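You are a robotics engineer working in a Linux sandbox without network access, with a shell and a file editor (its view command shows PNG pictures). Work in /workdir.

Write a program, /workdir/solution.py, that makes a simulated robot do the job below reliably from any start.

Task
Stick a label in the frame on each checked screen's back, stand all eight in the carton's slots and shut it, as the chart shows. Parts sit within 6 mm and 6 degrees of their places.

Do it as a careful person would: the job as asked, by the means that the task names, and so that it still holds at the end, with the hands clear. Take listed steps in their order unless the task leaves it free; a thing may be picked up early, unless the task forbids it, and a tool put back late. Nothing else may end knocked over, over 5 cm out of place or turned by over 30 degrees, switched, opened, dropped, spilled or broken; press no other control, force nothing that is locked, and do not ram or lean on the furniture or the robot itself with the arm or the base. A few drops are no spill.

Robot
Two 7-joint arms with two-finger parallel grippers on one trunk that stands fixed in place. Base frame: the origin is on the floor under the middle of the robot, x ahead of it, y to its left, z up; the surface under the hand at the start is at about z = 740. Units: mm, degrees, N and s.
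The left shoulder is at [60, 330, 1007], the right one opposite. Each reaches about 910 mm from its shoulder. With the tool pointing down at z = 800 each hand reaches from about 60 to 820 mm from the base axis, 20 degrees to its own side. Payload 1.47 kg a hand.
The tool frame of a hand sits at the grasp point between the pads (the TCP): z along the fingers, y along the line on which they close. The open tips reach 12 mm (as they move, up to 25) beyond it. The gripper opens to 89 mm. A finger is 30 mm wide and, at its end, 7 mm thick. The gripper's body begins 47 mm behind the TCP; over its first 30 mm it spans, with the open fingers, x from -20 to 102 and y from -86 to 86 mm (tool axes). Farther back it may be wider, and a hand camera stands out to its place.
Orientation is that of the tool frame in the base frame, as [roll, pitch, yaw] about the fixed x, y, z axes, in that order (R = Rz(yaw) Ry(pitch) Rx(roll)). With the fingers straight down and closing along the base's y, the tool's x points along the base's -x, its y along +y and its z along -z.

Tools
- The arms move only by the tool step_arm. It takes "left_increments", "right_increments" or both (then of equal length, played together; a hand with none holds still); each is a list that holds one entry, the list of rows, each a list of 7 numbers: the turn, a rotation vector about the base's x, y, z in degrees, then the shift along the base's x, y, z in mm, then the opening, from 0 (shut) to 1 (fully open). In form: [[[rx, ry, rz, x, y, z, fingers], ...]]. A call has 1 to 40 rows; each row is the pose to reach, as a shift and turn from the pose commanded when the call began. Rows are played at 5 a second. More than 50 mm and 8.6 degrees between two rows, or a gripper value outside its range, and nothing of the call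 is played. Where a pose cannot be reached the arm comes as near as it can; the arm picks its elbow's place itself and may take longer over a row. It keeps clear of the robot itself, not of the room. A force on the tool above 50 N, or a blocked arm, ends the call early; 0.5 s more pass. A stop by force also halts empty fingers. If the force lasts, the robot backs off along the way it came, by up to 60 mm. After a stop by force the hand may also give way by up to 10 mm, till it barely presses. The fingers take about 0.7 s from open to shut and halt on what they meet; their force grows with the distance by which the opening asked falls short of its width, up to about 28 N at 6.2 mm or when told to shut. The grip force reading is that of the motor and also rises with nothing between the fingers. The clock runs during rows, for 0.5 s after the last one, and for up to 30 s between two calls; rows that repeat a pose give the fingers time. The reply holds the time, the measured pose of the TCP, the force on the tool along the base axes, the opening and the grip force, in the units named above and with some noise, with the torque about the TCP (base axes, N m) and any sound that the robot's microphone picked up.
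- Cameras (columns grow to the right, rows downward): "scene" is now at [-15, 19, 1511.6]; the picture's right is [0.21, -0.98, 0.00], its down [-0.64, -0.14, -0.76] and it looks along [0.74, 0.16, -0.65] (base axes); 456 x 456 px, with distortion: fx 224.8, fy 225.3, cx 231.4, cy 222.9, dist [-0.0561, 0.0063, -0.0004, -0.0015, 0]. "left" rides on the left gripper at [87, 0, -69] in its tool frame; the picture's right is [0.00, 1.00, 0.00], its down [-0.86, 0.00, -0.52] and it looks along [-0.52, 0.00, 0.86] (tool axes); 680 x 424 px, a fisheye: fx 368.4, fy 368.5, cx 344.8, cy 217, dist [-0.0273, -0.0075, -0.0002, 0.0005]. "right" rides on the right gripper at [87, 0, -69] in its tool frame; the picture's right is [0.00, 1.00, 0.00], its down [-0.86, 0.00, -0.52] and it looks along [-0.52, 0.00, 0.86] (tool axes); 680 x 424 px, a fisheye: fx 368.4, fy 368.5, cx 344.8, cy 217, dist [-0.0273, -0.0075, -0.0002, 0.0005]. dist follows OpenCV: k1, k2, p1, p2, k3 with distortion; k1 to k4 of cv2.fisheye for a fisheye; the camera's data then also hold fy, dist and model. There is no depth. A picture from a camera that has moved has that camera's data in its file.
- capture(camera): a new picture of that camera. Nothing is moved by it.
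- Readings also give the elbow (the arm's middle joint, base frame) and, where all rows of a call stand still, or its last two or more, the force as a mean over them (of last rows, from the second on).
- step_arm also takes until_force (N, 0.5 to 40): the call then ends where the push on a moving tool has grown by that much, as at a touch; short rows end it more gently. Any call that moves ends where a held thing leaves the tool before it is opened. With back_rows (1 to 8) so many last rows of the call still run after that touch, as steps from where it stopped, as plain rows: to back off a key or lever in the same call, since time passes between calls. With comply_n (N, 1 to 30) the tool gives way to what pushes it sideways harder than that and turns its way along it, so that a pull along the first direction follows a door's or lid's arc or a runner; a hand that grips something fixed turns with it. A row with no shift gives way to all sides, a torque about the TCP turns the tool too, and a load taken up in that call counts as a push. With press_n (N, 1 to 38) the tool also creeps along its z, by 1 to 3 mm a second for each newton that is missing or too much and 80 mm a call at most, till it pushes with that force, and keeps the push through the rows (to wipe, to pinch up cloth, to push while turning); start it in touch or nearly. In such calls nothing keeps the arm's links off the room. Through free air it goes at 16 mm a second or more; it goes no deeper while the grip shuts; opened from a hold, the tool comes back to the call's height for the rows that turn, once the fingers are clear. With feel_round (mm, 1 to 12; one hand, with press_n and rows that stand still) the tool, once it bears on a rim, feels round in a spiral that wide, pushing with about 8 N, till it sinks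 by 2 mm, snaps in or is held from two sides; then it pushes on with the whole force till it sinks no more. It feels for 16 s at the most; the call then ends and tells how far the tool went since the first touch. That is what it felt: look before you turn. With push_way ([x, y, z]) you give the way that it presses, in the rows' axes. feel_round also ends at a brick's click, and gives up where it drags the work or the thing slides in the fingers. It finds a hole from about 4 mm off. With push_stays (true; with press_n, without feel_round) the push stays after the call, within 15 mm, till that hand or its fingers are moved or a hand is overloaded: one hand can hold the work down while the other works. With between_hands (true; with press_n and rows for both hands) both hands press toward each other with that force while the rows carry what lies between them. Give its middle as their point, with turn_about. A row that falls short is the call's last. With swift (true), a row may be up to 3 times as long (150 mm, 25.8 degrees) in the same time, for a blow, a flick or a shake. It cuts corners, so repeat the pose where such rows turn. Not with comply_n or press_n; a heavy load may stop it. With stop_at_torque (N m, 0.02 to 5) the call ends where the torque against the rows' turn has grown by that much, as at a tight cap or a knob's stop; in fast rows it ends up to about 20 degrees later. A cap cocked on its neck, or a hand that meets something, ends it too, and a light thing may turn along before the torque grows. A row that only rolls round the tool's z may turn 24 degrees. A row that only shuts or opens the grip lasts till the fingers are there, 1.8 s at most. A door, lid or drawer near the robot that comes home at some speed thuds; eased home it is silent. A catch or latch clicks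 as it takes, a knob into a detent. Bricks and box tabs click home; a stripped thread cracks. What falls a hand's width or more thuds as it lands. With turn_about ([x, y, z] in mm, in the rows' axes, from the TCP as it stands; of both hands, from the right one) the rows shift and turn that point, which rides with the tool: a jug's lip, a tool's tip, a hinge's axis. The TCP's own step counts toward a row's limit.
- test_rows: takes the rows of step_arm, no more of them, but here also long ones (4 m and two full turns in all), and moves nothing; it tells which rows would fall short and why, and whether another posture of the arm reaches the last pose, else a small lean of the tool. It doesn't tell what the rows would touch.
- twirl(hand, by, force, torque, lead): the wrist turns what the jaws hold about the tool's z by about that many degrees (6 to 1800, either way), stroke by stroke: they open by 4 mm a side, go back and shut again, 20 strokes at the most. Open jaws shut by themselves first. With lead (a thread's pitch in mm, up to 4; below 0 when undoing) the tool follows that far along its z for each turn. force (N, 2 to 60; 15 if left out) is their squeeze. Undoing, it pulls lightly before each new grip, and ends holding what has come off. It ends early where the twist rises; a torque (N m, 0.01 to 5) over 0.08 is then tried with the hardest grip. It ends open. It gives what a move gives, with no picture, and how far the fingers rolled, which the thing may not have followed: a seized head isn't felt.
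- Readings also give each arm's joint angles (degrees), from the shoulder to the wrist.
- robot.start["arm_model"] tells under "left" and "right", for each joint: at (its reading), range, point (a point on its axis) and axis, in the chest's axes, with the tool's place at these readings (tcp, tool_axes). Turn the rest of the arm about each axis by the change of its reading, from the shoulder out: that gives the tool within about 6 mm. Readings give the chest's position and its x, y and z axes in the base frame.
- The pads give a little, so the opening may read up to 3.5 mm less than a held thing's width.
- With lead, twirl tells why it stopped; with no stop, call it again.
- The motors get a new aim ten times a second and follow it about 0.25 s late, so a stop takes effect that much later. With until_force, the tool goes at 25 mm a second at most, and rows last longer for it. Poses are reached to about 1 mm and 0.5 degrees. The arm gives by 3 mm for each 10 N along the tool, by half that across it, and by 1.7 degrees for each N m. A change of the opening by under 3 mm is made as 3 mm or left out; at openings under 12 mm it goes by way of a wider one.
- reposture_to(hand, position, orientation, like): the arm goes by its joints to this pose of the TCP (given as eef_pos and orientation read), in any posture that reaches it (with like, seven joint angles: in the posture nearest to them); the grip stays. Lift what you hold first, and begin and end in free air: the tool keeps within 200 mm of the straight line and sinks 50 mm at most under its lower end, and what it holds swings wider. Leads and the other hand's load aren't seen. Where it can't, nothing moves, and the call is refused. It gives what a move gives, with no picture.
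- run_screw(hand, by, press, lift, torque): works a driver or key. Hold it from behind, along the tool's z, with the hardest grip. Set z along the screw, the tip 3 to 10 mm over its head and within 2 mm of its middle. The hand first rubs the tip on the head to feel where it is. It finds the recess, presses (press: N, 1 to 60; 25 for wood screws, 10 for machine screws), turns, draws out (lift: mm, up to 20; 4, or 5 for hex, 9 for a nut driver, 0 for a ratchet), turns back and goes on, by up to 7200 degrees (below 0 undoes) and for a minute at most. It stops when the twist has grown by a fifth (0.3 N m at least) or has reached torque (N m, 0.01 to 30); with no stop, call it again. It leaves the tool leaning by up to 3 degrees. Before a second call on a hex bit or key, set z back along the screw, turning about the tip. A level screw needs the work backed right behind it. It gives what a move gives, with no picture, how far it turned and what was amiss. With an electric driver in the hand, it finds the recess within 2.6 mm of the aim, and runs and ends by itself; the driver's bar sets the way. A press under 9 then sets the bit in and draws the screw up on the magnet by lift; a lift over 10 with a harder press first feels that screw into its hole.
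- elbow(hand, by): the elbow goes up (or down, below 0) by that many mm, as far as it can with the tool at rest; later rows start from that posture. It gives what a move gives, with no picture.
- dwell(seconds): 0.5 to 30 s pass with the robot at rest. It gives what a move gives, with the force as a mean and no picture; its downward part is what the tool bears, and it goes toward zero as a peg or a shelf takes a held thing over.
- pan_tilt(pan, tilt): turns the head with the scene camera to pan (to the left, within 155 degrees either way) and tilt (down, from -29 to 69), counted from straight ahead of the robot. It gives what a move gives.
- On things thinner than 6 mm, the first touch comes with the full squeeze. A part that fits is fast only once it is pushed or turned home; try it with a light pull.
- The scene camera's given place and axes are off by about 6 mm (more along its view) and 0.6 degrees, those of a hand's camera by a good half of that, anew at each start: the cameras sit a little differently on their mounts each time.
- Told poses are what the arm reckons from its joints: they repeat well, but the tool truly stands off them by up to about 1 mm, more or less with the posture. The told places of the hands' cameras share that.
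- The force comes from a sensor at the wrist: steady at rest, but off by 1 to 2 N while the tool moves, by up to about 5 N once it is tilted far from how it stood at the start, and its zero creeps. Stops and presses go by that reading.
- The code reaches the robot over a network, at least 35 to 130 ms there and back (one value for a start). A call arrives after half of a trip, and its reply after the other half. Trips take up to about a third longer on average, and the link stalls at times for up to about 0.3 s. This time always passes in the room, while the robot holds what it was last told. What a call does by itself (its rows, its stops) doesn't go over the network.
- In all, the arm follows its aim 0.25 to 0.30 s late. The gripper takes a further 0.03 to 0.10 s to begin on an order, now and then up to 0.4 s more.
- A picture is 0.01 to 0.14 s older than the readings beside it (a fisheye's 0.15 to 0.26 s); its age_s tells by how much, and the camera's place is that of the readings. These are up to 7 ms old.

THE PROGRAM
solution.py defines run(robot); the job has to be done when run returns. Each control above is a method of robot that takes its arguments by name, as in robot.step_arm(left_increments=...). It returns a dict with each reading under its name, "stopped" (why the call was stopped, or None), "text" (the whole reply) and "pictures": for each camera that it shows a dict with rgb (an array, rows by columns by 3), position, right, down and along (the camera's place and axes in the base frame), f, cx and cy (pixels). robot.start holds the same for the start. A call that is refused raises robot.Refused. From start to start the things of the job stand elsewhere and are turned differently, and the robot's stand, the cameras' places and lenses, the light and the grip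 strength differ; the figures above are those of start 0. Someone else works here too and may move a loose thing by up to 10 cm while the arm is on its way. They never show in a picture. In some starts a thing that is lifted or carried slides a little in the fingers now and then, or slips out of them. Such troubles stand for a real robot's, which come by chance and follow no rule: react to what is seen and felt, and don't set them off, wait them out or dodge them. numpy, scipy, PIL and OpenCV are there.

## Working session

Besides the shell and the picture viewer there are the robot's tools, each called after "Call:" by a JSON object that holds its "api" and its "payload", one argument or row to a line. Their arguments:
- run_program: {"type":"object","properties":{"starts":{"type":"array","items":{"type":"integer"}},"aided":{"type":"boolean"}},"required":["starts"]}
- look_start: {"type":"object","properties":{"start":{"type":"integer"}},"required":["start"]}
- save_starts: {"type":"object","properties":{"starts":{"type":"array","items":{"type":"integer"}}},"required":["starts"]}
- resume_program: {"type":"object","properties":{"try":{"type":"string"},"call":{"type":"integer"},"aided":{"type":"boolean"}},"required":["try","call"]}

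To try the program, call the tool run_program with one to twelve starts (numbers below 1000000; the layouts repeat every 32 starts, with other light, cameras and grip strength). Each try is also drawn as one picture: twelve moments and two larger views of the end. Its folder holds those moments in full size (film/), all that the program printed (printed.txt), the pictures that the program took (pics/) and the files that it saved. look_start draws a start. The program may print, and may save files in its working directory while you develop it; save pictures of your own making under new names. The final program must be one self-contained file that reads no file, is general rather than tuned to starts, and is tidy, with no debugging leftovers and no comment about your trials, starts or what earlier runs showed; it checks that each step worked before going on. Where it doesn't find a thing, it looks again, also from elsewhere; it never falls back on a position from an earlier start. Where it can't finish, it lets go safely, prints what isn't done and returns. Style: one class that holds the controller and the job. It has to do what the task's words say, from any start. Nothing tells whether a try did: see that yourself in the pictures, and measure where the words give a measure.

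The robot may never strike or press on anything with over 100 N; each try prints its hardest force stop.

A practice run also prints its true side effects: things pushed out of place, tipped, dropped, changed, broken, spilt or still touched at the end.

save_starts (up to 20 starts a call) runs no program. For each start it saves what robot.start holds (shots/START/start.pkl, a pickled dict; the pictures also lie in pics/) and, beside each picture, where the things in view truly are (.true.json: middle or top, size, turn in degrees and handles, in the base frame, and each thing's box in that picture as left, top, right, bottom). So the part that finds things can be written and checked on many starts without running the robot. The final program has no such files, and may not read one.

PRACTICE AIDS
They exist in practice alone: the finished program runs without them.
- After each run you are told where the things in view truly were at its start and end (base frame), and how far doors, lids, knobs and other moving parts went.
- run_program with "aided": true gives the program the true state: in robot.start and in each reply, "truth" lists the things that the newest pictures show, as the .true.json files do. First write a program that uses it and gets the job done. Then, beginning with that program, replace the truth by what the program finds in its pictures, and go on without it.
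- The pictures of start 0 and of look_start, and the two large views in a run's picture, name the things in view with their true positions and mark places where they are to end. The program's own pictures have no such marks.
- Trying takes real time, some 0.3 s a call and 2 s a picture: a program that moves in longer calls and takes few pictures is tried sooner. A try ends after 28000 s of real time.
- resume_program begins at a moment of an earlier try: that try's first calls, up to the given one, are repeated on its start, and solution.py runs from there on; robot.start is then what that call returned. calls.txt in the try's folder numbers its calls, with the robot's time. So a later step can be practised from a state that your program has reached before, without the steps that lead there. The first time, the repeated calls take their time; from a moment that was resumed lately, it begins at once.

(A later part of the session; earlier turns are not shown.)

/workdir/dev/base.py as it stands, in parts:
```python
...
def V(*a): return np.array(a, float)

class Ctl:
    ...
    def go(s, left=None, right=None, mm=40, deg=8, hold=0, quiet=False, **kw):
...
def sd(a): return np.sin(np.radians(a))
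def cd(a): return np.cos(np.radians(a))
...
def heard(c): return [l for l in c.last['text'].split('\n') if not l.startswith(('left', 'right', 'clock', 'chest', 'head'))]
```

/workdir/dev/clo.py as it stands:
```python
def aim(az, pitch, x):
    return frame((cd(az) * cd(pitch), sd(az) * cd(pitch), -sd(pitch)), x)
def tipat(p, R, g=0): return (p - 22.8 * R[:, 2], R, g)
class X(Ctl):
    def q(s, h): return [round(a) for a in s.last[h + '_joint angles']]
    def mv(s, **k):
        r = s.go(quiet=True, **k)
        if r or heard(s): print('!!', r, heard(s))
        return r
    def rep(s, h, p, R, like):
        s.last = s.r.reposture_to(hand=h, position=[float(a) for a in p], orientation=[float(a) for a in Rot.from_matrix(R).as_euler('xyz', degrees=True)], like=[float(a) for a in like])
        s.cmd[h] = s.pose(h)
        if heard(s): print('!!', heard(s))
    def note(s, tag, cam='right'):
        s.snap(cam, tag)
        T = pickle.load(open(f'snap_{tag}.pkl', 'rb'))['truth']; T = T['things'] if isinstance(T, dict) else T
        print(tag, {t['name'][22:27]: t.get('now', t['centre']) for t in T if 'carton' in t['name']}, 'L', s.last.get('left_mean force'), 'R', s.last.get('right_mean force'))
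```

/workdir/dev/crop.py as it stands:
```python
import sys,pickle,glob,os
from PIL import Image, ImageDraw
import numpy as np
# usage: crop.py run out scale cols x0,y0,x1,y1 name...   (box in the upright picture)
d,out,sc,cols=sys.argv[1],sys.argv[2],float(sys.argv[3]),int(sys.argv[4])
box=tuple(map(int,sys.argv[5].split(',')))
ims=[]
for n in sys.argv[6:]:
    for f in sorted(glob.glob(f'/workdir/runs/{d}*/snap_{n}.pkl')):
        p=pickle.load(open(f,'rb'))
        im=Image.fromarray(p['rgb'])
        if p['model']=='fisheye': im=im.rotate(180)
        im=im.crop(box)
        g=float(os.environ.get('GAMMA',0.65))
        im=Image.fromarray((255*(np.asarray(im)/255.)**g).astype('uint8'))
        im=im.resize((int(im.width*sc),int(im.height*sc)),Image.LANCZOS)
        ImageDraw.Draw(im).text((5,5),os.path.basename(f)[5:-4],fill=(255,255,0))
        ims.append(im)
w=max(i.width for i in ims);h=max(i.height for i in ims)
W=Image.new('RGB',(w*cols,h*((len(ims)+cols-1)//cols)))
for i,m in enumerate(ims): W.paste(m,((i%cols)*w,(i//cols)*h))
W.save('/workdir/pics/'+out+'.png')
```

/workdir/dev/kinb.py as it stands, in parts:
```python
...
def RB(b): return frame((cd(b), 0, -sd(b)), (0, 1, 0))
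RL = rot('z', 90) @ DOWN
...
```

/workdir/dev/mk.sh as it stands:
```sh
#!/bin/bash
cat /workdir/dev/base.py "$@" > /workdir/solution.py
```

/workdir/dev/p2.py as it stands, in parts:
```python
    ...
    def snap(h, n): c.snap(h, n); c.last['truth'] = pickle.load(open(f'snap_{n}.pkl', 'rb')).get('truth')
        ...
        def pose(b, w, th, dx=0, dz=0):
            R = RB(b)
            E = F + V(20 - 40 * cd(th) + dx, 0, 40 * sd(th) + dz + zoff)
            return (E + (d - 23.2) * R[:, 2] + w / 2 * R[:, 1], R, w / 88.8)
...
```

Call:
{"api": "resume_program", "payload": {
  "try": "018_start0",
  "call": 22,
  "aided": true
}}

```text
start 0: the program ran to its end; ended at 73 s after 31 calls; force stops 0; side effects: none; picture: runs/019_start0/film.png
truly, at the start (base frame, mm): checked screen middle [455.0, 430.0, 783.0], turned 0.0 degrees; stock label middle [537.0, -28.0, 815.0], turned -90.0 degrees; checked screen middle [485.0, 430.0, 783.0], turned 0.0 degrees; stock label middle [537.0, -60.0, 815.0], turned -90.0 degrees; checked screen middle [515.0, 430.0, 783.0], turned 0.0 degrees; stock label middle [537.0, -92.0, 815.0], turned -90.0 degrees; checked screen middle [545.0, 430.0, 783.0], turned 0.0 degrees; stock label middle [537.0, -124.0, 815.0], turned -90.0 degrees; checked screen middle [575.0, 430.0, 783.0], turned 0.0 degrees; stock label middle [537.0, -156.0, 815.0], turned -90.0 degrees; checked screen middle [605.0, 430.0, 783.0], turned 0.0 degrees; stock label middle [537.0, -188.0, 815.0], turned -90.0 degrees; checked screen middle [635.0, 430.0, 783.0], turned 0.0 degrees; stock label middle [537.0, -220.0, 815.0], turned -90.0 degrees; checked screen middle [665.0, 430.0, 783.0], turned 0.0 degrees; stock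 label middle [537.0, -252.0, 815.0], turned -90.0 degrees
truly, at the end (base frame, mm): stock label middle [537.0, -28.0, 815.0], turned -90.0 degrees; stock label middle [537.0, -60.0, 815.0], turned -90.0 degrees; stock label middle [537.0, -92.0, 815.0], turned -90.0 degrees; stock label middle [537.0, -124.0, 815.0], turned -90.0 degrees; stock label middle [537.0, -156.0, 815.0], turned -90.0 degrees; stock label middle [537.0, -188.0, 815.0], turned -90.0 degrees; stock label middle [537.0, -220.0, 815.0], turned -90.0 degrees; checked screen middle [665.0, 430.0, 783.0], turned 0.0 degrees; stock label middle [537.0, -252.0, 815.0], turned -90.0 degrees; slotted screen carton tuck flap middle [540.0, 150.0, 815.0], turned to 4.5 degrees (shut 4.0, open 90.0); slotted screen carton lid middle [607.0, 150.0, 826.0], turned to -0.0 degrees (shut 0.0, open 175.0); slotted screen carton middle [606.0, 150.0, 781.0], turned -90.0 degrees; labelling chart middle [906.0, -73.0, 873.0], turned -92.0 degrees
truly, parts that move: slotted screen carton lid turns from 0 (shut) to 175 (open) degrees: 11.6 at the start, -0 to 11.6 on the way, -0 at the end; slotted screen carton tuck flap turns from 4 (shut) to 90 (open) degrees: 17.9 at the start, 0.5 to 17.9 on the way, 4.5 at the end; slotted screen carton left dust flap turns from 0 (shut) to 150 (open) degrees: 6.2 at the start, 2.4 to 6.2 on the way, 2.4 at the end
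a {'left ': 6.2, 'tuck ': 17.9, 'lid': 10.8, '': [604.0, 150.0, 781.0]} L [-0.39, -1.01, -0.01] R [0.02, 0.16, -0.23]
b {'tuck ': 2.3, 'left ': 5.4, 'lid': 9.2, '': [606.0, 150.0, 783.0]} L [0.19, -1.06, 0.54] R [-1.67, 0.42, -0.36]
c10.5 {'tuck ': 1.4, 'left ': 4.8, 'lid': 7.9, '': [606.0, 150.0, 783.0]} L [-1.26, -0.53, 3.43] R [-2.57, 0.39, -0.8]
c9 {'tuck ': 0.8, 'left ': 4.8, 'lid': 7.9, '': [606.0, 150.0, 781.0]} L [-1.97, -0.06, 5.93] R [-3.01, 0.15, -0.9]
c7.5 {'tuck ': 0.5, 'left ': 4.7, 'lid': 7.9, '': [606.0, 150.0, 781.0]} L [-3.5, 0.79, 11.07] R [-2.6, 0.09, -0.36]
c6 {'tuck ': 1.9, 'lid': 3.1, '': [606.0, 150.0, 782.0]} L [-0.29, -0.95, 0.7] R [-1.39, -0.19, -0.09]
d {'tuck ': 2.0, 'lid': 3.1, '': [606.0, 150.0, 781.0]} L [-0.39, -0.92, 0.38] R [-0.12, 0.05, -0.01]
e4 {'tuck ': 3.3, 'lid': 1.3, '': [606.0, 150.0, 781.0]} L [-0.32, -0.99, 0.8] R [-0.09, 0.09, 0.0]
e2 {'tuck ': 4.5, 'lid': -0.0, '': [606.0, 150.0, 781.0]} L [-0.9, -0.85, 2.75] R [-0.11, 0.08, -0.02]
e1 {'tuck ': 4.5, 'lid': -0.0, '': [606.0, 150.0, 781.0]} L [-2.32, -0.33, 6.87] R [-0.1, 0.07, 0.0]
e0 {'tuck ': 4.5, 'lid': -0.0, '': [606.0, 150.0, 781.0]} L [-3.91, 0.34, 10.82] R [-0.09, 0.07, -0.03]
e-1 {'tuck ': 4.5, 'lid': -0.0, '': [606.0, 150.0, 781.0]} L [-4.94, 0.72, 13.39] R [-0.08, 0.05, -0.02]
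f {'tuck ': 4.5, 'lid': -0.0, '': [606.0, 150.0, 781.0]} L [-0.25, -1.3, -0.07] R [0.08, 0.02, 0.05]
g {'tuck ': 4.5, 'lid': -0.0, '': [606.0, 150.0, 781.0]} L [-0.25, -1.3, -0.07] R [0.08, 0.02, 0.05]
```

```bash
cd /workdir; python3 dev/crop.py 019 out 1.9 3 220,40,480,260 a b c9 c6 d f
```

```text
(no output)
```

View /workdir/pics/out.png

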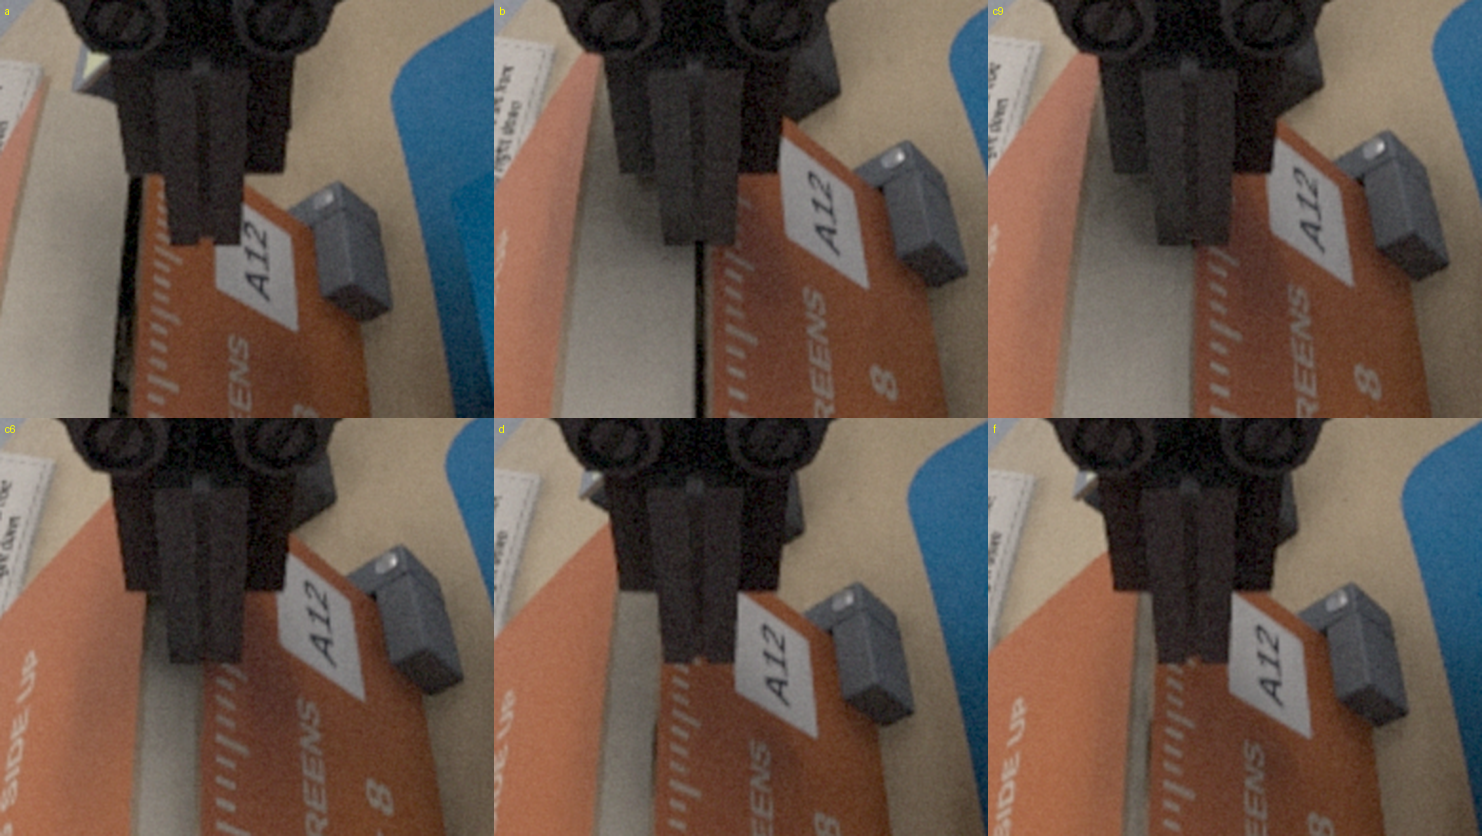

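```bash
cd /workdir/dev; cat > e16.py <<'EOF'
def run(robot):
    c = X(robot); c.grip = {'left': 0, 'right': 0}
    robot.pan_tilt(pan=0, tilt=-29); robot.capture(camera='scene'); c.snap('left', 'l')
    C = V(606, 150, 824); H = C + V(68, 0, 1)
    RLid = aim(-90, 50, (0, 0, 1))
    def lid(a): return tipat(H + V(-100, 62, 2.5 + 100 * np.tan(np.radians(a)) + 11 * cd(50) + 6.3 * sd(a)), RLid)
    def edge(x, z): return tipat(V(C[0] - 67.5 + x, C[1] - 45, z) - 6.3 * RB(45)[:, 1], RB(45))
    c.mv(left=[lid(11)], right=[edge(-30, 870), edge(-25, 833)], hold=2); c.note('a')
    for x in (-6, -3, 0, 2, 4, 6, 8):
        c.mv(right=[edge(x, 833)], mm=4, hold=3); c.note(f'x{x}')
    c.mv(right=[edge(-20, 833)], mm=4, hold=3); c.note('off')
EOF
./mk.sh kinb.py clo.py e16.py
```

```text
(no output)
```

Call:
{"api": "resume_program", "payload": {
  "try": "018_start0",
  "call": 22,
  "aided": true
}}

```text
start 0: the program ran to its end; ended at 53 s after 21 calls; force stops 0; side effects: none; picture: runs/020_start0/film.png
truly, at the start (base frame, mm): checked screen middle [455.0, 430.0, 783.0], turned 0.0 degrees; stock label middle [537.0, -28.0, 815.0], turned -90.0 degrees; checked screen middle [485.0, 430.0, 783.0], turned 0.0 degrees; stock label middle [537.0, -60.0, 815.0], turned -90.0 degrees; checked screen middle [515.0, 430.0, 783.0], turned 0.0 degrees; stock label middle [537.0, -92.0, 815.0], turned -90.0 degrees; checked screen middle [545.0, 430.0, 783.0], turned 0.0 degrees; stock label middle [537.0, -124.0, 815.0], turned -90.0 degrees; checked screen middle [575.0, 430.0, 783.0], turned 0.0 degrees; stock label middle [537.0, -156.0, 815.0], turned -90.0 degrees; checked screen middle [605.0, 430.0, 783.0], turned 0.0 degrees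; stock label middle [537.0, -188.0, 815.0], turned -90.0 degrees; checked screen middle [635.0, 430.0, 783.0], turned 0.0 degrees; stock label middle [537.0, -220.0, 815.0], turned -90.0 degrees; checked screen middle [665.0, 430.0, 783.0], turned 0.0 degrees; stock label middle [537.0, -252.0, 815.0], turned -90.0 degrees
truly, at the end (base frame, mm): stock label middle [537.0, -28.0, 815.0], turned -90.0 degrees; stock label middle [537.0, -60.0, 815.0], turned -90.0 degrees; stock label middle [537.0, -92.0, 815.0], turned -90.0 degrees; stock label middle [537.0, -124.0, 815.0], turned -90.0 degrees; stock label middle [537.0, -156.0, 815.0], turned -90.0 degrees; stock label middle [537.0, -188.0, 815.0], turned -90.0 degrees; checked screen middle [635.0, 430.0, 783.0], turned 0.0 degrees; stock label middle [537.0, -220.0, 815.0], turned -90.0 degrees; checked screen middle [665.0, 430.0, 783.0], turned 0.0 degrees; stock label middle [537.0, -252.0, 815.0], turned -90.0 degrees; slotted screen carton left dust flap middle [604.0, 216.0, 826.0], turned to 4.4 degrees (shut 0.0, open 150.0); slotted screen carton tuck flap middle [540.0, 150.0, 832.0], turned to 0.3 degrees (shut 4.0, open 90.0); slotted screen carton lid middle [608.0, 150.0, 834.0], turned to 7.2 degrees (shut 0.0, open 175.0); slotted screen carton middle [606.0, 150.0, 781.0], turned -90.0 degrees; labelling chart middle [906.0, -73.0, 873.0], turned -92.0 degrees
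truly, parts that move: slotted screen carton lid turns from 0 (shut) to 175 (open) degrees: 11.6 at the start, 7.2 to 11.6 on the way, 7.2 at the end; slotted screen carton tuck flap turns from 4 (shut) to 90 (open) degrees: 17.9 at the start, -8 to 17.9 on the way, 0.3 at the end; slotted screen carton left dust flap turns from 0 (shut) to 150 (open) degrees: 5.6 at the start, 4.4 to 5.6 on the way, 4.4 at the end
a {'left ': 5.6, 'tuck ': 17.9, 'lid': 9.6, '': [604.0, 150.0, 781.0]} L [-0.45, -1.03, 0.08] R [-0.02, 0.22, -0.23]
x-6 {'tuck ': 16.8, 'lid': 9.6, '': [604.0, 150.0, 781.0]} L [-0.45, -1.05, 0.02] R [-0.03, 0.11, 0.0]
x-3 {'tuck ': 13.2, 'lid': 9.4, '': [605.0, 150.0, 781.0]} L [-0.46, -1.06, -0.02] R [-0.56, 0.24, 0.01]
x0 {'tuck ': 4.8, 'left ': 5.5, 'lid': 9.5, '': [605.0, 150.0, 782.0]} L [-0.17, -1.08, 0.36] R [-1.13, 0.22, -0.21]
x2 {'tuck ': 0.6, 'left ': 5.4, 'lid': 9.3, '': [606.0, 150.0, 782.0]} L [0.18, -1.1, 0.73] R [-1.67, 0.21, -0.47]
x4 {'tuck ': -2.0, 'left ': 4.8, 'lid': 7.9, '': [606.0, 150.0, 784.0]} L [0.42, -1.01, 0.99] R [-1.97, 0.27, -0.67]
x6 {'tuck ': -6.9, 'left ': 4.9, 'lid': 8.3, '': [606.0, 150.0, 783.0]} L [-0.27, -0.71, 1.38] R [-3.26, -0.17, 0.21]
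x8 {'tuck ': -8.0, 'left ': 5.0, 'lid': 8.4, '': [607.0, 150.0, 783.0]} L [0.62, -0.27, 1.66] R [-6.72, -1.45, 1.25]
off {'left ': 4.4, 'tuck ': 0.3, 'lid': 7.2, '': [606.0, 150.0, 781.0]} L [-0.32, -0.98, 0.33] R [0.04, 0.04, 0.01]
```

```bash
cd /workdir/dev; cat > e17.py <<'EOF'
def run(robot):
    c = X(robot)
    T0 = robot.start['truth']; T0 = T0['things'] if isinstance(T0, dict) else T0
    lab = [t['centre'] for t in T0 if 'label' in t['name']]; scr = [t['centre'] for t in T0 if 'checked' in t['name']]
    px, py = lab[0][0] - 77, scr[0][1] - 280
    out = open('log.txt', 'w'); prev = {}
    def log(tag):
        T = c.last['truth']; T = T['things'] if isinstance(T, dict) else T
        for h, name in (('left', 'checked'), ('right', 'label')):
            p, R = c.pose(h)
            L = [t for t in T if name in t['name']]
            if not L: continue
            t = min(L, key=lambda t: np.linalg.norm(V(*t['centre']) - p - 40 * R[:, 2]))
            rel = (V(*t['centre']) - p) @ R; ext = t['foot_top_z'][1] - t['foot_top_z'][0]
            st = np.r_[rel, ext, t['yaw'] if h == 'right' else 0]
            line = f"{c.last['clock']:.0f} {tag} {h} rel {np.round(rel).astype(int).tolist()} ext {ext} yaw {t['yaw']} w {c.last[h + '_width']}"
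            out.write(line + '\n')
            if tag != 'grip' and h in prev and c.last[h + '_width'] < 4 and np.abs(st - prev[h]).max() > 2.1: print(line)
            prev[h] = st
    def mv(tag, **k):
        r = c.go(quiet=True, **k)
        if r or heard(c): print('!!', tag, c.last['clock'], [h[:60] for h in heard(c)], c.last['left_eef_pos'], c.last['right_eef_pos'], c.last['left_width'], c.last['right_width'])
        log(tag); return r
    c.mv(left=[(None, None, .18)], right=[(None, None, 24 / 88.8)])
    c.rep('left', V(px + 60, py + 280, 1000), RL, [10, 10, -10, 120, 0, 60, -95])
    N = V(px + 57, py - 178, 815.3)
    c.rep('right', N + V(0, 0, 130), RB(45), [95, -45, -80, 150, -130, 40, 20])
    for i in range(3):
        S = V(px - 5 + 30 * i, py + 280, 833.3); N = V(px + 57, py - 178 - 32 * i, 815.3)
        prev.clear()
        c.mv(left=[(S + V(0, 0, 40), RL, .18)], right=[(N + V(-13, 0, 60), RB(45), 24 / 88.8)])
        c.mv(right=[(N + V(-13, 0, 18.5), None)], left=[(S, RL)], mm=10, hold=1)
        c.mv(right=[(N + V(-2.5, 0, 18.5), None), (N + V(1.3, 0, 38.7), None)], left=[(None, None, 0)], mm=4, hold=1)
        mv('grip', right=[(None, None, 0)], hold=1)
        mv('lift', right=[(N + V(0, 0, 130), None)], left=[(S + V(0, 0, 100), RL)], mm=15)
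        for k in range(4):
            s = 1 - k % 2
            mv(f'carry{k}', right=[(N + V(0, 0, 130 + 80 * s), None)], left=[(S + V(0, -150 * s, 110), RL)])
        c.last = robot.dwell(seconds=4); log('still')
        mv('down', left=[(S + V(0, 0, 30), RL)], right=[(N + V(1.3, 0, 45), None)], mm=15, until_force=5)
        c.mv(left=[(None, None, .18)], right=[(None, None, .5)], hold=2)
        c.mv(left=[(S + V(0, 0, 60), RL)], right=[(N + V(-20, 0, 80), None)])
EOF
./mk.sh kinb.py clo.py e17.py
```

```text
(no output)
```

Call:
{"api": "run_program", "payload": {
  "starts": [12,1,2,3,4,5],
  "aided": true
}}

```text
start 12: the program ran to its end; ended at 97 s after 42 calls; force stops 0; side effects: lcd label is still touched; picture: runs/021_start12/film.png
truly, at the start (base frame, mm): checked screen middle [355.0, 380.0, 783.0], turned 0.0 degrees; stock label middle [437.0, -78.0, 815.0], turned -90.0 degrees; checked screen middle [385.0, 380.0, 783.0], turned 0.0 degrees; stock label middle [437.0, -110.0, 815.0], turned -90.0 degrees; checked screen middle [415.0, 380.0, 783.0], turned 0.0 degrees; stock label middle [437.0, -142.0, 815.0], turned -90.0 degrees; checked screen middle [445.0, 380.0, 783.0], turned 0.0 degrees; stock label middle [437.0, -174.0, 815.0], turned -90.0 degrees; checked screen middle [475.0, 380.0, 783.0], turned 0.0 degrees; stock label middle [437.0, -206.0, 815.0], turned -90.0 degrees; checked screen middle [505.0, 380.0, 783.0], turned 0.0 degrees; stock label middle [437.0, -238.0, 815.0], turned -90.0 degrees; checked screen middle [535.0, 380.0, 783.0], turned 0.0 degrees; stock label middle [437.0, -270.0, 815.0], turned -90.0 degrees; checked screen middle [565.0, 380.0, 783.0], turned 0.0 degrees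; stock label middle [437.0, -302.0, 815.0], turned -90.0 degrees
truly, at the end (base frame, mm): checked screen middle [355.0, 380.0, 783.0], turned 86.0 degrees; stock label middle [407.0, -148.0, 854.0], turned -103.0 degrees; checked screen middle [385.0, 379.0, 783.0], turned 93.0 degrees; stock label middle [443.0, -143.0, 815.0], turned -89.0 degrees; checked screen middle [415.0, 380.0, 783.0], turned 74.0 degrees; stock label middle [474.0, -141.0, 816.0], turned -89.0 degrees; checked screen middle [445.0, 380.0, 783.0], turned 0.0 degrees; stock label middle [437.0, -174.0, 815.0], turned -90.0 degrees; checked screen middle [475.0, 380.0, 783.0], turned 0.0 degrees; stock label middle [437.0, -206.0, 815.0], turned -90.0 degrees; checked screen middle [505.0, 380.0, 783.0], turned 0.0 degrees; stock label middle [437.0, -238.0, 815.0], turned -90.0 degrees; checked screen middle [535.0, 380.0, 783.0], turned 0.0 degrees; stock label middle [437.0, -270.0, 815.0], turned -90.0 degrees; checked screen middle [565.0, 380.0, 783.0], turned 0.0 degrees; stock label middle [437.0, -302.0, 815.0], turned -90.0 degrees
!! lift 17.8 ['stopped in row 6 (right hand): the held thing left the tool;'] [355.3, 379.8, 912.9] [417.3, -77.7, 926.2] 2.9 0.4
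35 down left rel [-1, 1, 57] ext 75.0 yaw 110.0 w 2.9
80 carry1 right rel [0, 0, 37] ext 29.0 yaw -92.0 w 0.8

start 1: the program ran to its end; ended at 89 s after 42 calls; force stops 0; side effects: none; picture: runs/021_start1/film.png
truly, at the start (base frame, mm): checked screen middle [355.0, 430.0, 783.0], turned 0.0 degrees; stock label middle [437.0, -28.0, 815.0], turned -90.0 degrees; checked screen middle [385.0, 430.0, 783.0], turned 0.0 degrees; stock label middle [437.0, -60.0, 815.0], turned -90.0 degrees; checked screen middle [415.0, 430.0, 783.0], turned 0.0 degrees; stock label middle [437.0, -92.0, 815.0], turned -90.0 degrees; checked screen middle [445.0, 430.0, 783.0], turned 0.0 degrees; stock label middle [437.0, -124.0, 815.0], turned -90.0 degrees; checked screen middle [475.0, 430.0, 783.0], turned 0.0 degrees; stock label middle [437.0, -156.0, 815.0], turned -90.0 degrees; checked screen middle [505.0, 430.0, 783.0], turned 0.0 degrees; stock label middle [437.0, -188.0, 815.0], turned -90.0 degrees; checked screen middle [535.0, 430.0, 783.0], turned 0.0 degrees; stock label middle [437.0, -220.0, 815.0], turned -90.0 degrees; checked screen middle [565.0, 430.0, 783.0], turned 0.0 degrees; stock label middle [437.0, -252.0, 815.0], turned -90.0 degrees
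truly, at the end (base frame, mm): checked screen middle [355.0, 429.0, 783.0], turned 87.0 degrees; stock label middle [452.0, -77.0, 816.0], turned -52.0 degrees; checked screen middle [385.0, 430.0, 783.0], turned -76.0 degrees; stock label middle [456.0, -60.0, 815.0], turned -92.0 degrees; checked screen middle [415.0, 430.0, 783.0], turned -107.0 degrees; stock label middle [453.0, -78.0, 816.0], turned -42.0 degrees; checked screen middle [445.0, 430.0, 783.0], turned 0.0 degrees; stock label middle [437.0, -124.0, 815.0], turned -90.0 degrees; checked screen middle [475.0, 430.0, 783.0], turned 0.0 degrees; stock label middle [437.0, -156.0, 815.0], turned -90.0 degrees; checked screen middle [505.0, 430.0, 783.0], turned 0.0 degrees; stock label middle [437.0, -188.0, 815.0], turned -90.0 degrees; checked screen middle [535.0, 430.0, 783.0], turned 0.0 degrees; stock label middle [437.0, -220.0, 815.0], turned -90.0 degrees; checked screen middle [565.0, 430.0, 783.0], turned 0.0 degrees; stock label middle [437.0, -252.0, 815.0], turned -90.0 degrees
!! lift 16.6 ['stopped in row 5 (right hand): the held thing left the tool;'] [355.2, 429.5, 898.7] [418.1, -28.5, 912.6] 0.0 0.4
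17 lift left rel [0, 0, 116] ext 75.0 yaw 180.0 w 0.0
18 carry0 left rel [-149, 0, 160] ext 75.0 yaw 87.0 w 0.0
20 carry1 left rel [1, 0, 160] ext 75.0 yaw 87.0 w 0.0
21 carry2 left rel [-149, -1, 161] ext 75.0 yaw 87.0 w 0.0
23 carry3 left rel [0, 0, 160] ext 75.0 yaw 87.0 w 0.0
32 down left rel [1, 0, 80] ext 75.0 yaw 87.0 w 0.0

start 2: the program ran to its end; ended at 92 s after 42 calls; force stops 0; side effects: lcd label is still touched; picture: runs/021_start2/film.png
truly, at the start (base frame, mm): checked screen middle [405.0, 330.0, 783.0], turned 0.0 degrees; stock label middle [487.0, -128.0, 815.0], turned -90.0 degrees; checked screen middle [435.0, 330.0, 783.0], turned 0.0 degrees; stock label middle [487.0, -160.0, 815.0], turned -90.0 degrees; checked screen middle [465.0, 330.0, 783.0], turned 0.0 degrees; stock label middle [487.0, -192.0, 815.0], turned -90.0 degrees; checked screen middle [495.0, 330.0, 783.0], turned 0.0 degrees; stock label middle [487.0, -224.0, 815.0], turned -90.0 degrees; checked screen middle [525.0, 330.0, 783.0], turned 0.0 degrees; stock label middle [487.0, -256.0, 815.0], turned -90.0 degrees; checked screen middle [555.0, 330.0, 783.0], turned 0.0 degrees; stock label middle [487.0, -288.0, 815.0], turned -90.0 degrees; checked screen middle [585.0, 330.0, 783.0], turned 0.0 degrees; stock label middle [487.0, -320.0, 815.0], turned -90.0 degrees; checked screen middle [615.0, 330.0, 783.0], turned 0.0 degrees; stock label middle [487.0, -352.0, 815.0], turned -90.0 degrees
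truly, at the end (base frame, mm): checked screen middle [405.0, 335.0, 783.0], turned -90.0 degrees; stock label middle [501.0, -148.0, 815.0], turned -55.0 degrees; checked screen middle [435.0, 324.0, 783.0], turned 90.0 degrees; stock label middle [502.0, -146.0, 816.0], turned -53.0 degrees; checked screen middle [465.0, 331.0, 783.0], turned -94.0 degrees; stock label middle [457.0, -196.0, 855.0], turned -97.0 degrees; checked screen middle [495.0, 330.0, 783.0], turned 0.0 degrees; stock label middle [487.0, -224.0, 815.0], turned -90.0 degrees; checked screen middle [525.0, 330.0, 783.0], turned 0.0 degrees; stock label middle [487.0, -256.0, 815.0], turned -90.0 degrees; checked screen middle [555.0, 330.0, 783.0], turned 0.0 degrees; stock label middle [487.0, -288.0, 815.0], turned -90.0 degrees; checked screen middle [585.0, 330.0, 783.0], turned 0.0 degrees; stock label middle [487.0, -320.0, 815.0], turned -90.0 degrees; checked screen middle [615.0, 330.0, 783.0], turned 0.0 degrees; stock label middle [487.0, -352.0, 815.0], turned -90.0 degrees
42 lift right rel [1, 1, 38] ext 29.0 yaw -90.0 w 0.3

start 3: the program ran to its end; ended at 90 s after 42 calls; force stops 0; side effects: lcd label is still touched; picture: runs/021_start3/film.png
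truly, at the start (base frame, mm): checked screen middle [455.0, 380.0, 783.0], turned 0.0 degrees; stock label middle [537.0, -78.0, 815.0], turned -90.0 degrees; checked screen middle [485.0, 380.0, 783.0], turned 0.0 degrees; stock label middle [537.0, -110.0, 815.0], turned -90.0 degrees; checked screen middle [515.0, 380.0, 783.0], turned 0.0 degrees; stock label middle [537.0, -142.0, 815.0], turned -90.0 degrees; checked screen middle [545.0, 380.0, 783.0], turned 0.0 degrees; stock label middle [537.0, -174.0, 815.0], turned -90.0 degrees; checked screen middle [575.0, 380.0, 783.0], turned 0.0 degrees; stock label middle [537.0, -206.0, 815.0], turned -90.0 degrees; checked screen middle [605.0, 380.0, 783.0], turned 0.0 degrees; stock label middle [537.0, -238.0, 815.0], turned -90.0 degrees; checked screen middle [635.0, 380.0, 783.0], turned 0.0 degrees; stock label middle [537.0, -270.0, 815.0], turned -90.0 degrees; checked screen middle [665.0, 380.0, 783.0], turned 0.0 degrees; stock label middle [537.0, -302.0, 815.0], turned -90.0 degrees
truly, at the end (base frame, mm): checked screen middle [455.0, 381.0, 783.0], turned -88.0 degrees; stock label middle [507.0, -139.0, 854.0], turned -83.0 degrees; checked screen middle [486.0, 380.0, 783.0], turned -180.0 degrees; stock label middle [545.0, -112.0, 815.0], turned -92.0 degrees; checked screen middle [515.0, 380.0, 783.0], turned -79.0 degrees; stock label middle [551.0, -143.0, 815.0], turned -90.0 degrees; checked screen middle [545.0, 380.0, 783.0], turned 0.0 degrees; stock label middle [537.0, -174.0, 815.0], turned -90.0 degrees; checked screen middle [575.0, 380.0, 783.0], turned 0.0 degrees; stock label middle [537.0, -206.0, 815.0], turned -90.0 degrees; checked screen middle [605.0, 380.0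, 783.0], turned 0.0 degrees; stock label middle [537.0, -238.0, 815.0], turned -90.0 degrees; checked screen middle [635.0, 380.0, 783.0], turned 0.0 degrees; stock label middle [537.0, -270.0, 815.0], turned -90.0 degrees; checked screen middle [665.0, 380.0, 783.0], turned 0.0 degrees; stock label middle [537.0, -302.0, 815.0], turned -90.0 degrees
46 lift right rel [2, 0, 37] ext 31.0 yaw -85.0 w 0.3

start 4: the program ran to its end; ended at 86 s after 42 calls; force stops 0; side effects: lcd label is still touched; picture: runs/021_start4/film.png
truly, at the start (base frame, mm): checked screen middle [405.0, 230.0, 783.0], turned 0.0 degrees; stock label middle [487.0, -228.0, 815.0], turned -90.0 degrees; checked screen middle [435.0, 230.0, 783.0], turned 0.0 degrees; stock label middle [487.0, -260.0, 815.0], turned -90.0 degrees; checked screen middle [465.0, 230.0, 783.0], turned 0.0 degrees; stock label middle [487.0, -292.0, 815.0], turned -90.0 degrees; checked screen middle [495.0, 230.0, 783.0], turned 0.0 degrees; stock label middle [487.0, -324.0, 815.0], turned -90.0 degrees; checked screen middle [525.0, 230.0, 783.0], turned 0.0 degrees; stock label middle [487.0, -356.0, 815.0], turned -90.0 degrees; checked screen middle [555.0, 230.0, 783.0], turned 0.0 degrees; stock label middle [487.0, -388.0, 815.0], turned -90.0 degrees; checked screen middle [585.0, 230.0, 783.0], turned 0.0 degrees; stock label middle [487.0, -420.0, 815.0], turned -90.0 degrees; checked screen middle [615.0, 230.0, 783.0], turned 0.0 degrees; stock label middle [487.0, -452.0, 815.0], turned -90.0 degrees
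truly, at the end (base frame, mm): checked screen middle [405.0, 230.0, 783.0], turned 94.0 degrees; stock label middle [500.0, -247.0, 815.0], turned -55.0 degrees; checked screen middle [435.0, 232.0, 783.0], turned -89.0 degrees; stock label middle [502.0, -248.0, 816.0], turned -56.0 degrees; checked screen middle [465.0, 229.0, 783.0], turned 92.0 degrees; stock label middle [456.0, -295.0, 855.0], turned -97.0 degrees; checked screen middle [495.0, 230.0, 783.0], turned 0.0 degrees; stock label middle [487.0, -324.0, 815.0], turned -90.0 degrees; checked screen middle [525.0, 230.0, 783.0], turned 0.0 degrees; stock label middle [487.0, -356.0, 815.0], turned -90.0 degrees; checked screen middle [555.0, 230.0, 783.0], turned 0.0 degrees; stock label middle [487.0, -388.0, 815.0], turned -90.0 degrees; checked screen middle [585.0, 230.0, 783.0], turned 0.0 degrees; stock label middle [487.0, -420.0, 815.0], turned -90.0 degrees; checked screen middle [615.0, 230.0, 783.0], turned 0.0 degrees; stock label middle [487.0, -452.0, 815.0], turned -90.0 degrees

start 5: the program ran to its end; ended at 92 s after 42 calls; force stops 0; side effects: lcd label is still touched; picture: runs/021_start5/film.png
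truly, at the start (base frame, mm): checked screen middle [505.0, 430.0, 783.0], turned 0.0 degrees; stock label middle [587.0, -28.0, 815.0], turned -90.0 degrees; checked screen middle [535.0, 430.0, 783.0], turned 0.0 degrees; stock label middle [587.0, -60.0, 815.0], turned -90.0 degrees; checked screen middle [565.0, 430.0, 783.0], turned 0.0 degrees; stock label middle [587.0, -92.0, 815.0], turned -90.0 degrees; checked screen middle [595.0, 430.0, 783.0], turned 0.0 degrees; stock label middle [587.0, -124.0, 815.0], turned -90.0 degrees; checked screen middle [625.0, 430.0, 783.0], turned 0.0 degrees; stock label middle [587.0, -156.0, 815.0], turned -90.0 degrees; checked screen middle [655.0, 430.0, 783.0], turned 0.0 degrees; stock label middle [587.0, -188.0, 815.0], turned -90.0 degrees; checked screen middle [685.0, 430.0, 783.0], turned 0.0 degrees; stock label middle [587.0, -220.0, 815.0], turned -90.0 degrees; checked screen middle [715.0, 430.0, 783.0], turned 0.0 degrees; stock label middle [587.0, -252.0, 815.0], turned -90.0 degrees
truly, at the end (base frame, mm): checked screen middle [505.0, 432.0, 783.0], turned -88.0 degrees; stock label middle [612.0, -33.0, 815.0], turned -120.0 degrees; checked screen middle [535.0, 430.0, 783.0], turned 85.0 degrees; stock label middle [557.0, -99.0, 855.0], turned -103.0 degrees; checked screen middle [566.0, 430.0, 783.0], turned -180.0 degrees; stock label middle [569.0, -93.0, 740.0], turned -91.0 degrees; checked screen middle [595.0, 430.0, 783.0], turned 0.0 degrees; stock label middle [587.0, -124.0, 815.0], turned -90.0 degrees; checked screen middle [625.0, 430.0, 783.0], turned 0.0 degrees; stock label middle [587.0, -156.0, 815.0], turned -90.0 degrees; checked screen middle [655.0, 430.0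, 783.0], turned 0.0 degrees; stock label middle [587.0, -188.0, 815.0], turned -90.0 degrees; checked screen middle [685.0, 430.0, 783.0], turned 0.0 degrees; stock label middle [587.0, -220.0, 815.0], turned -90.0 degrees; checked screen middle [715.0, 430.0, 783.0], turned 0.0 degrees; stock label middle [587.0, -252.0, 815.0], turned -90.0 degrees
```

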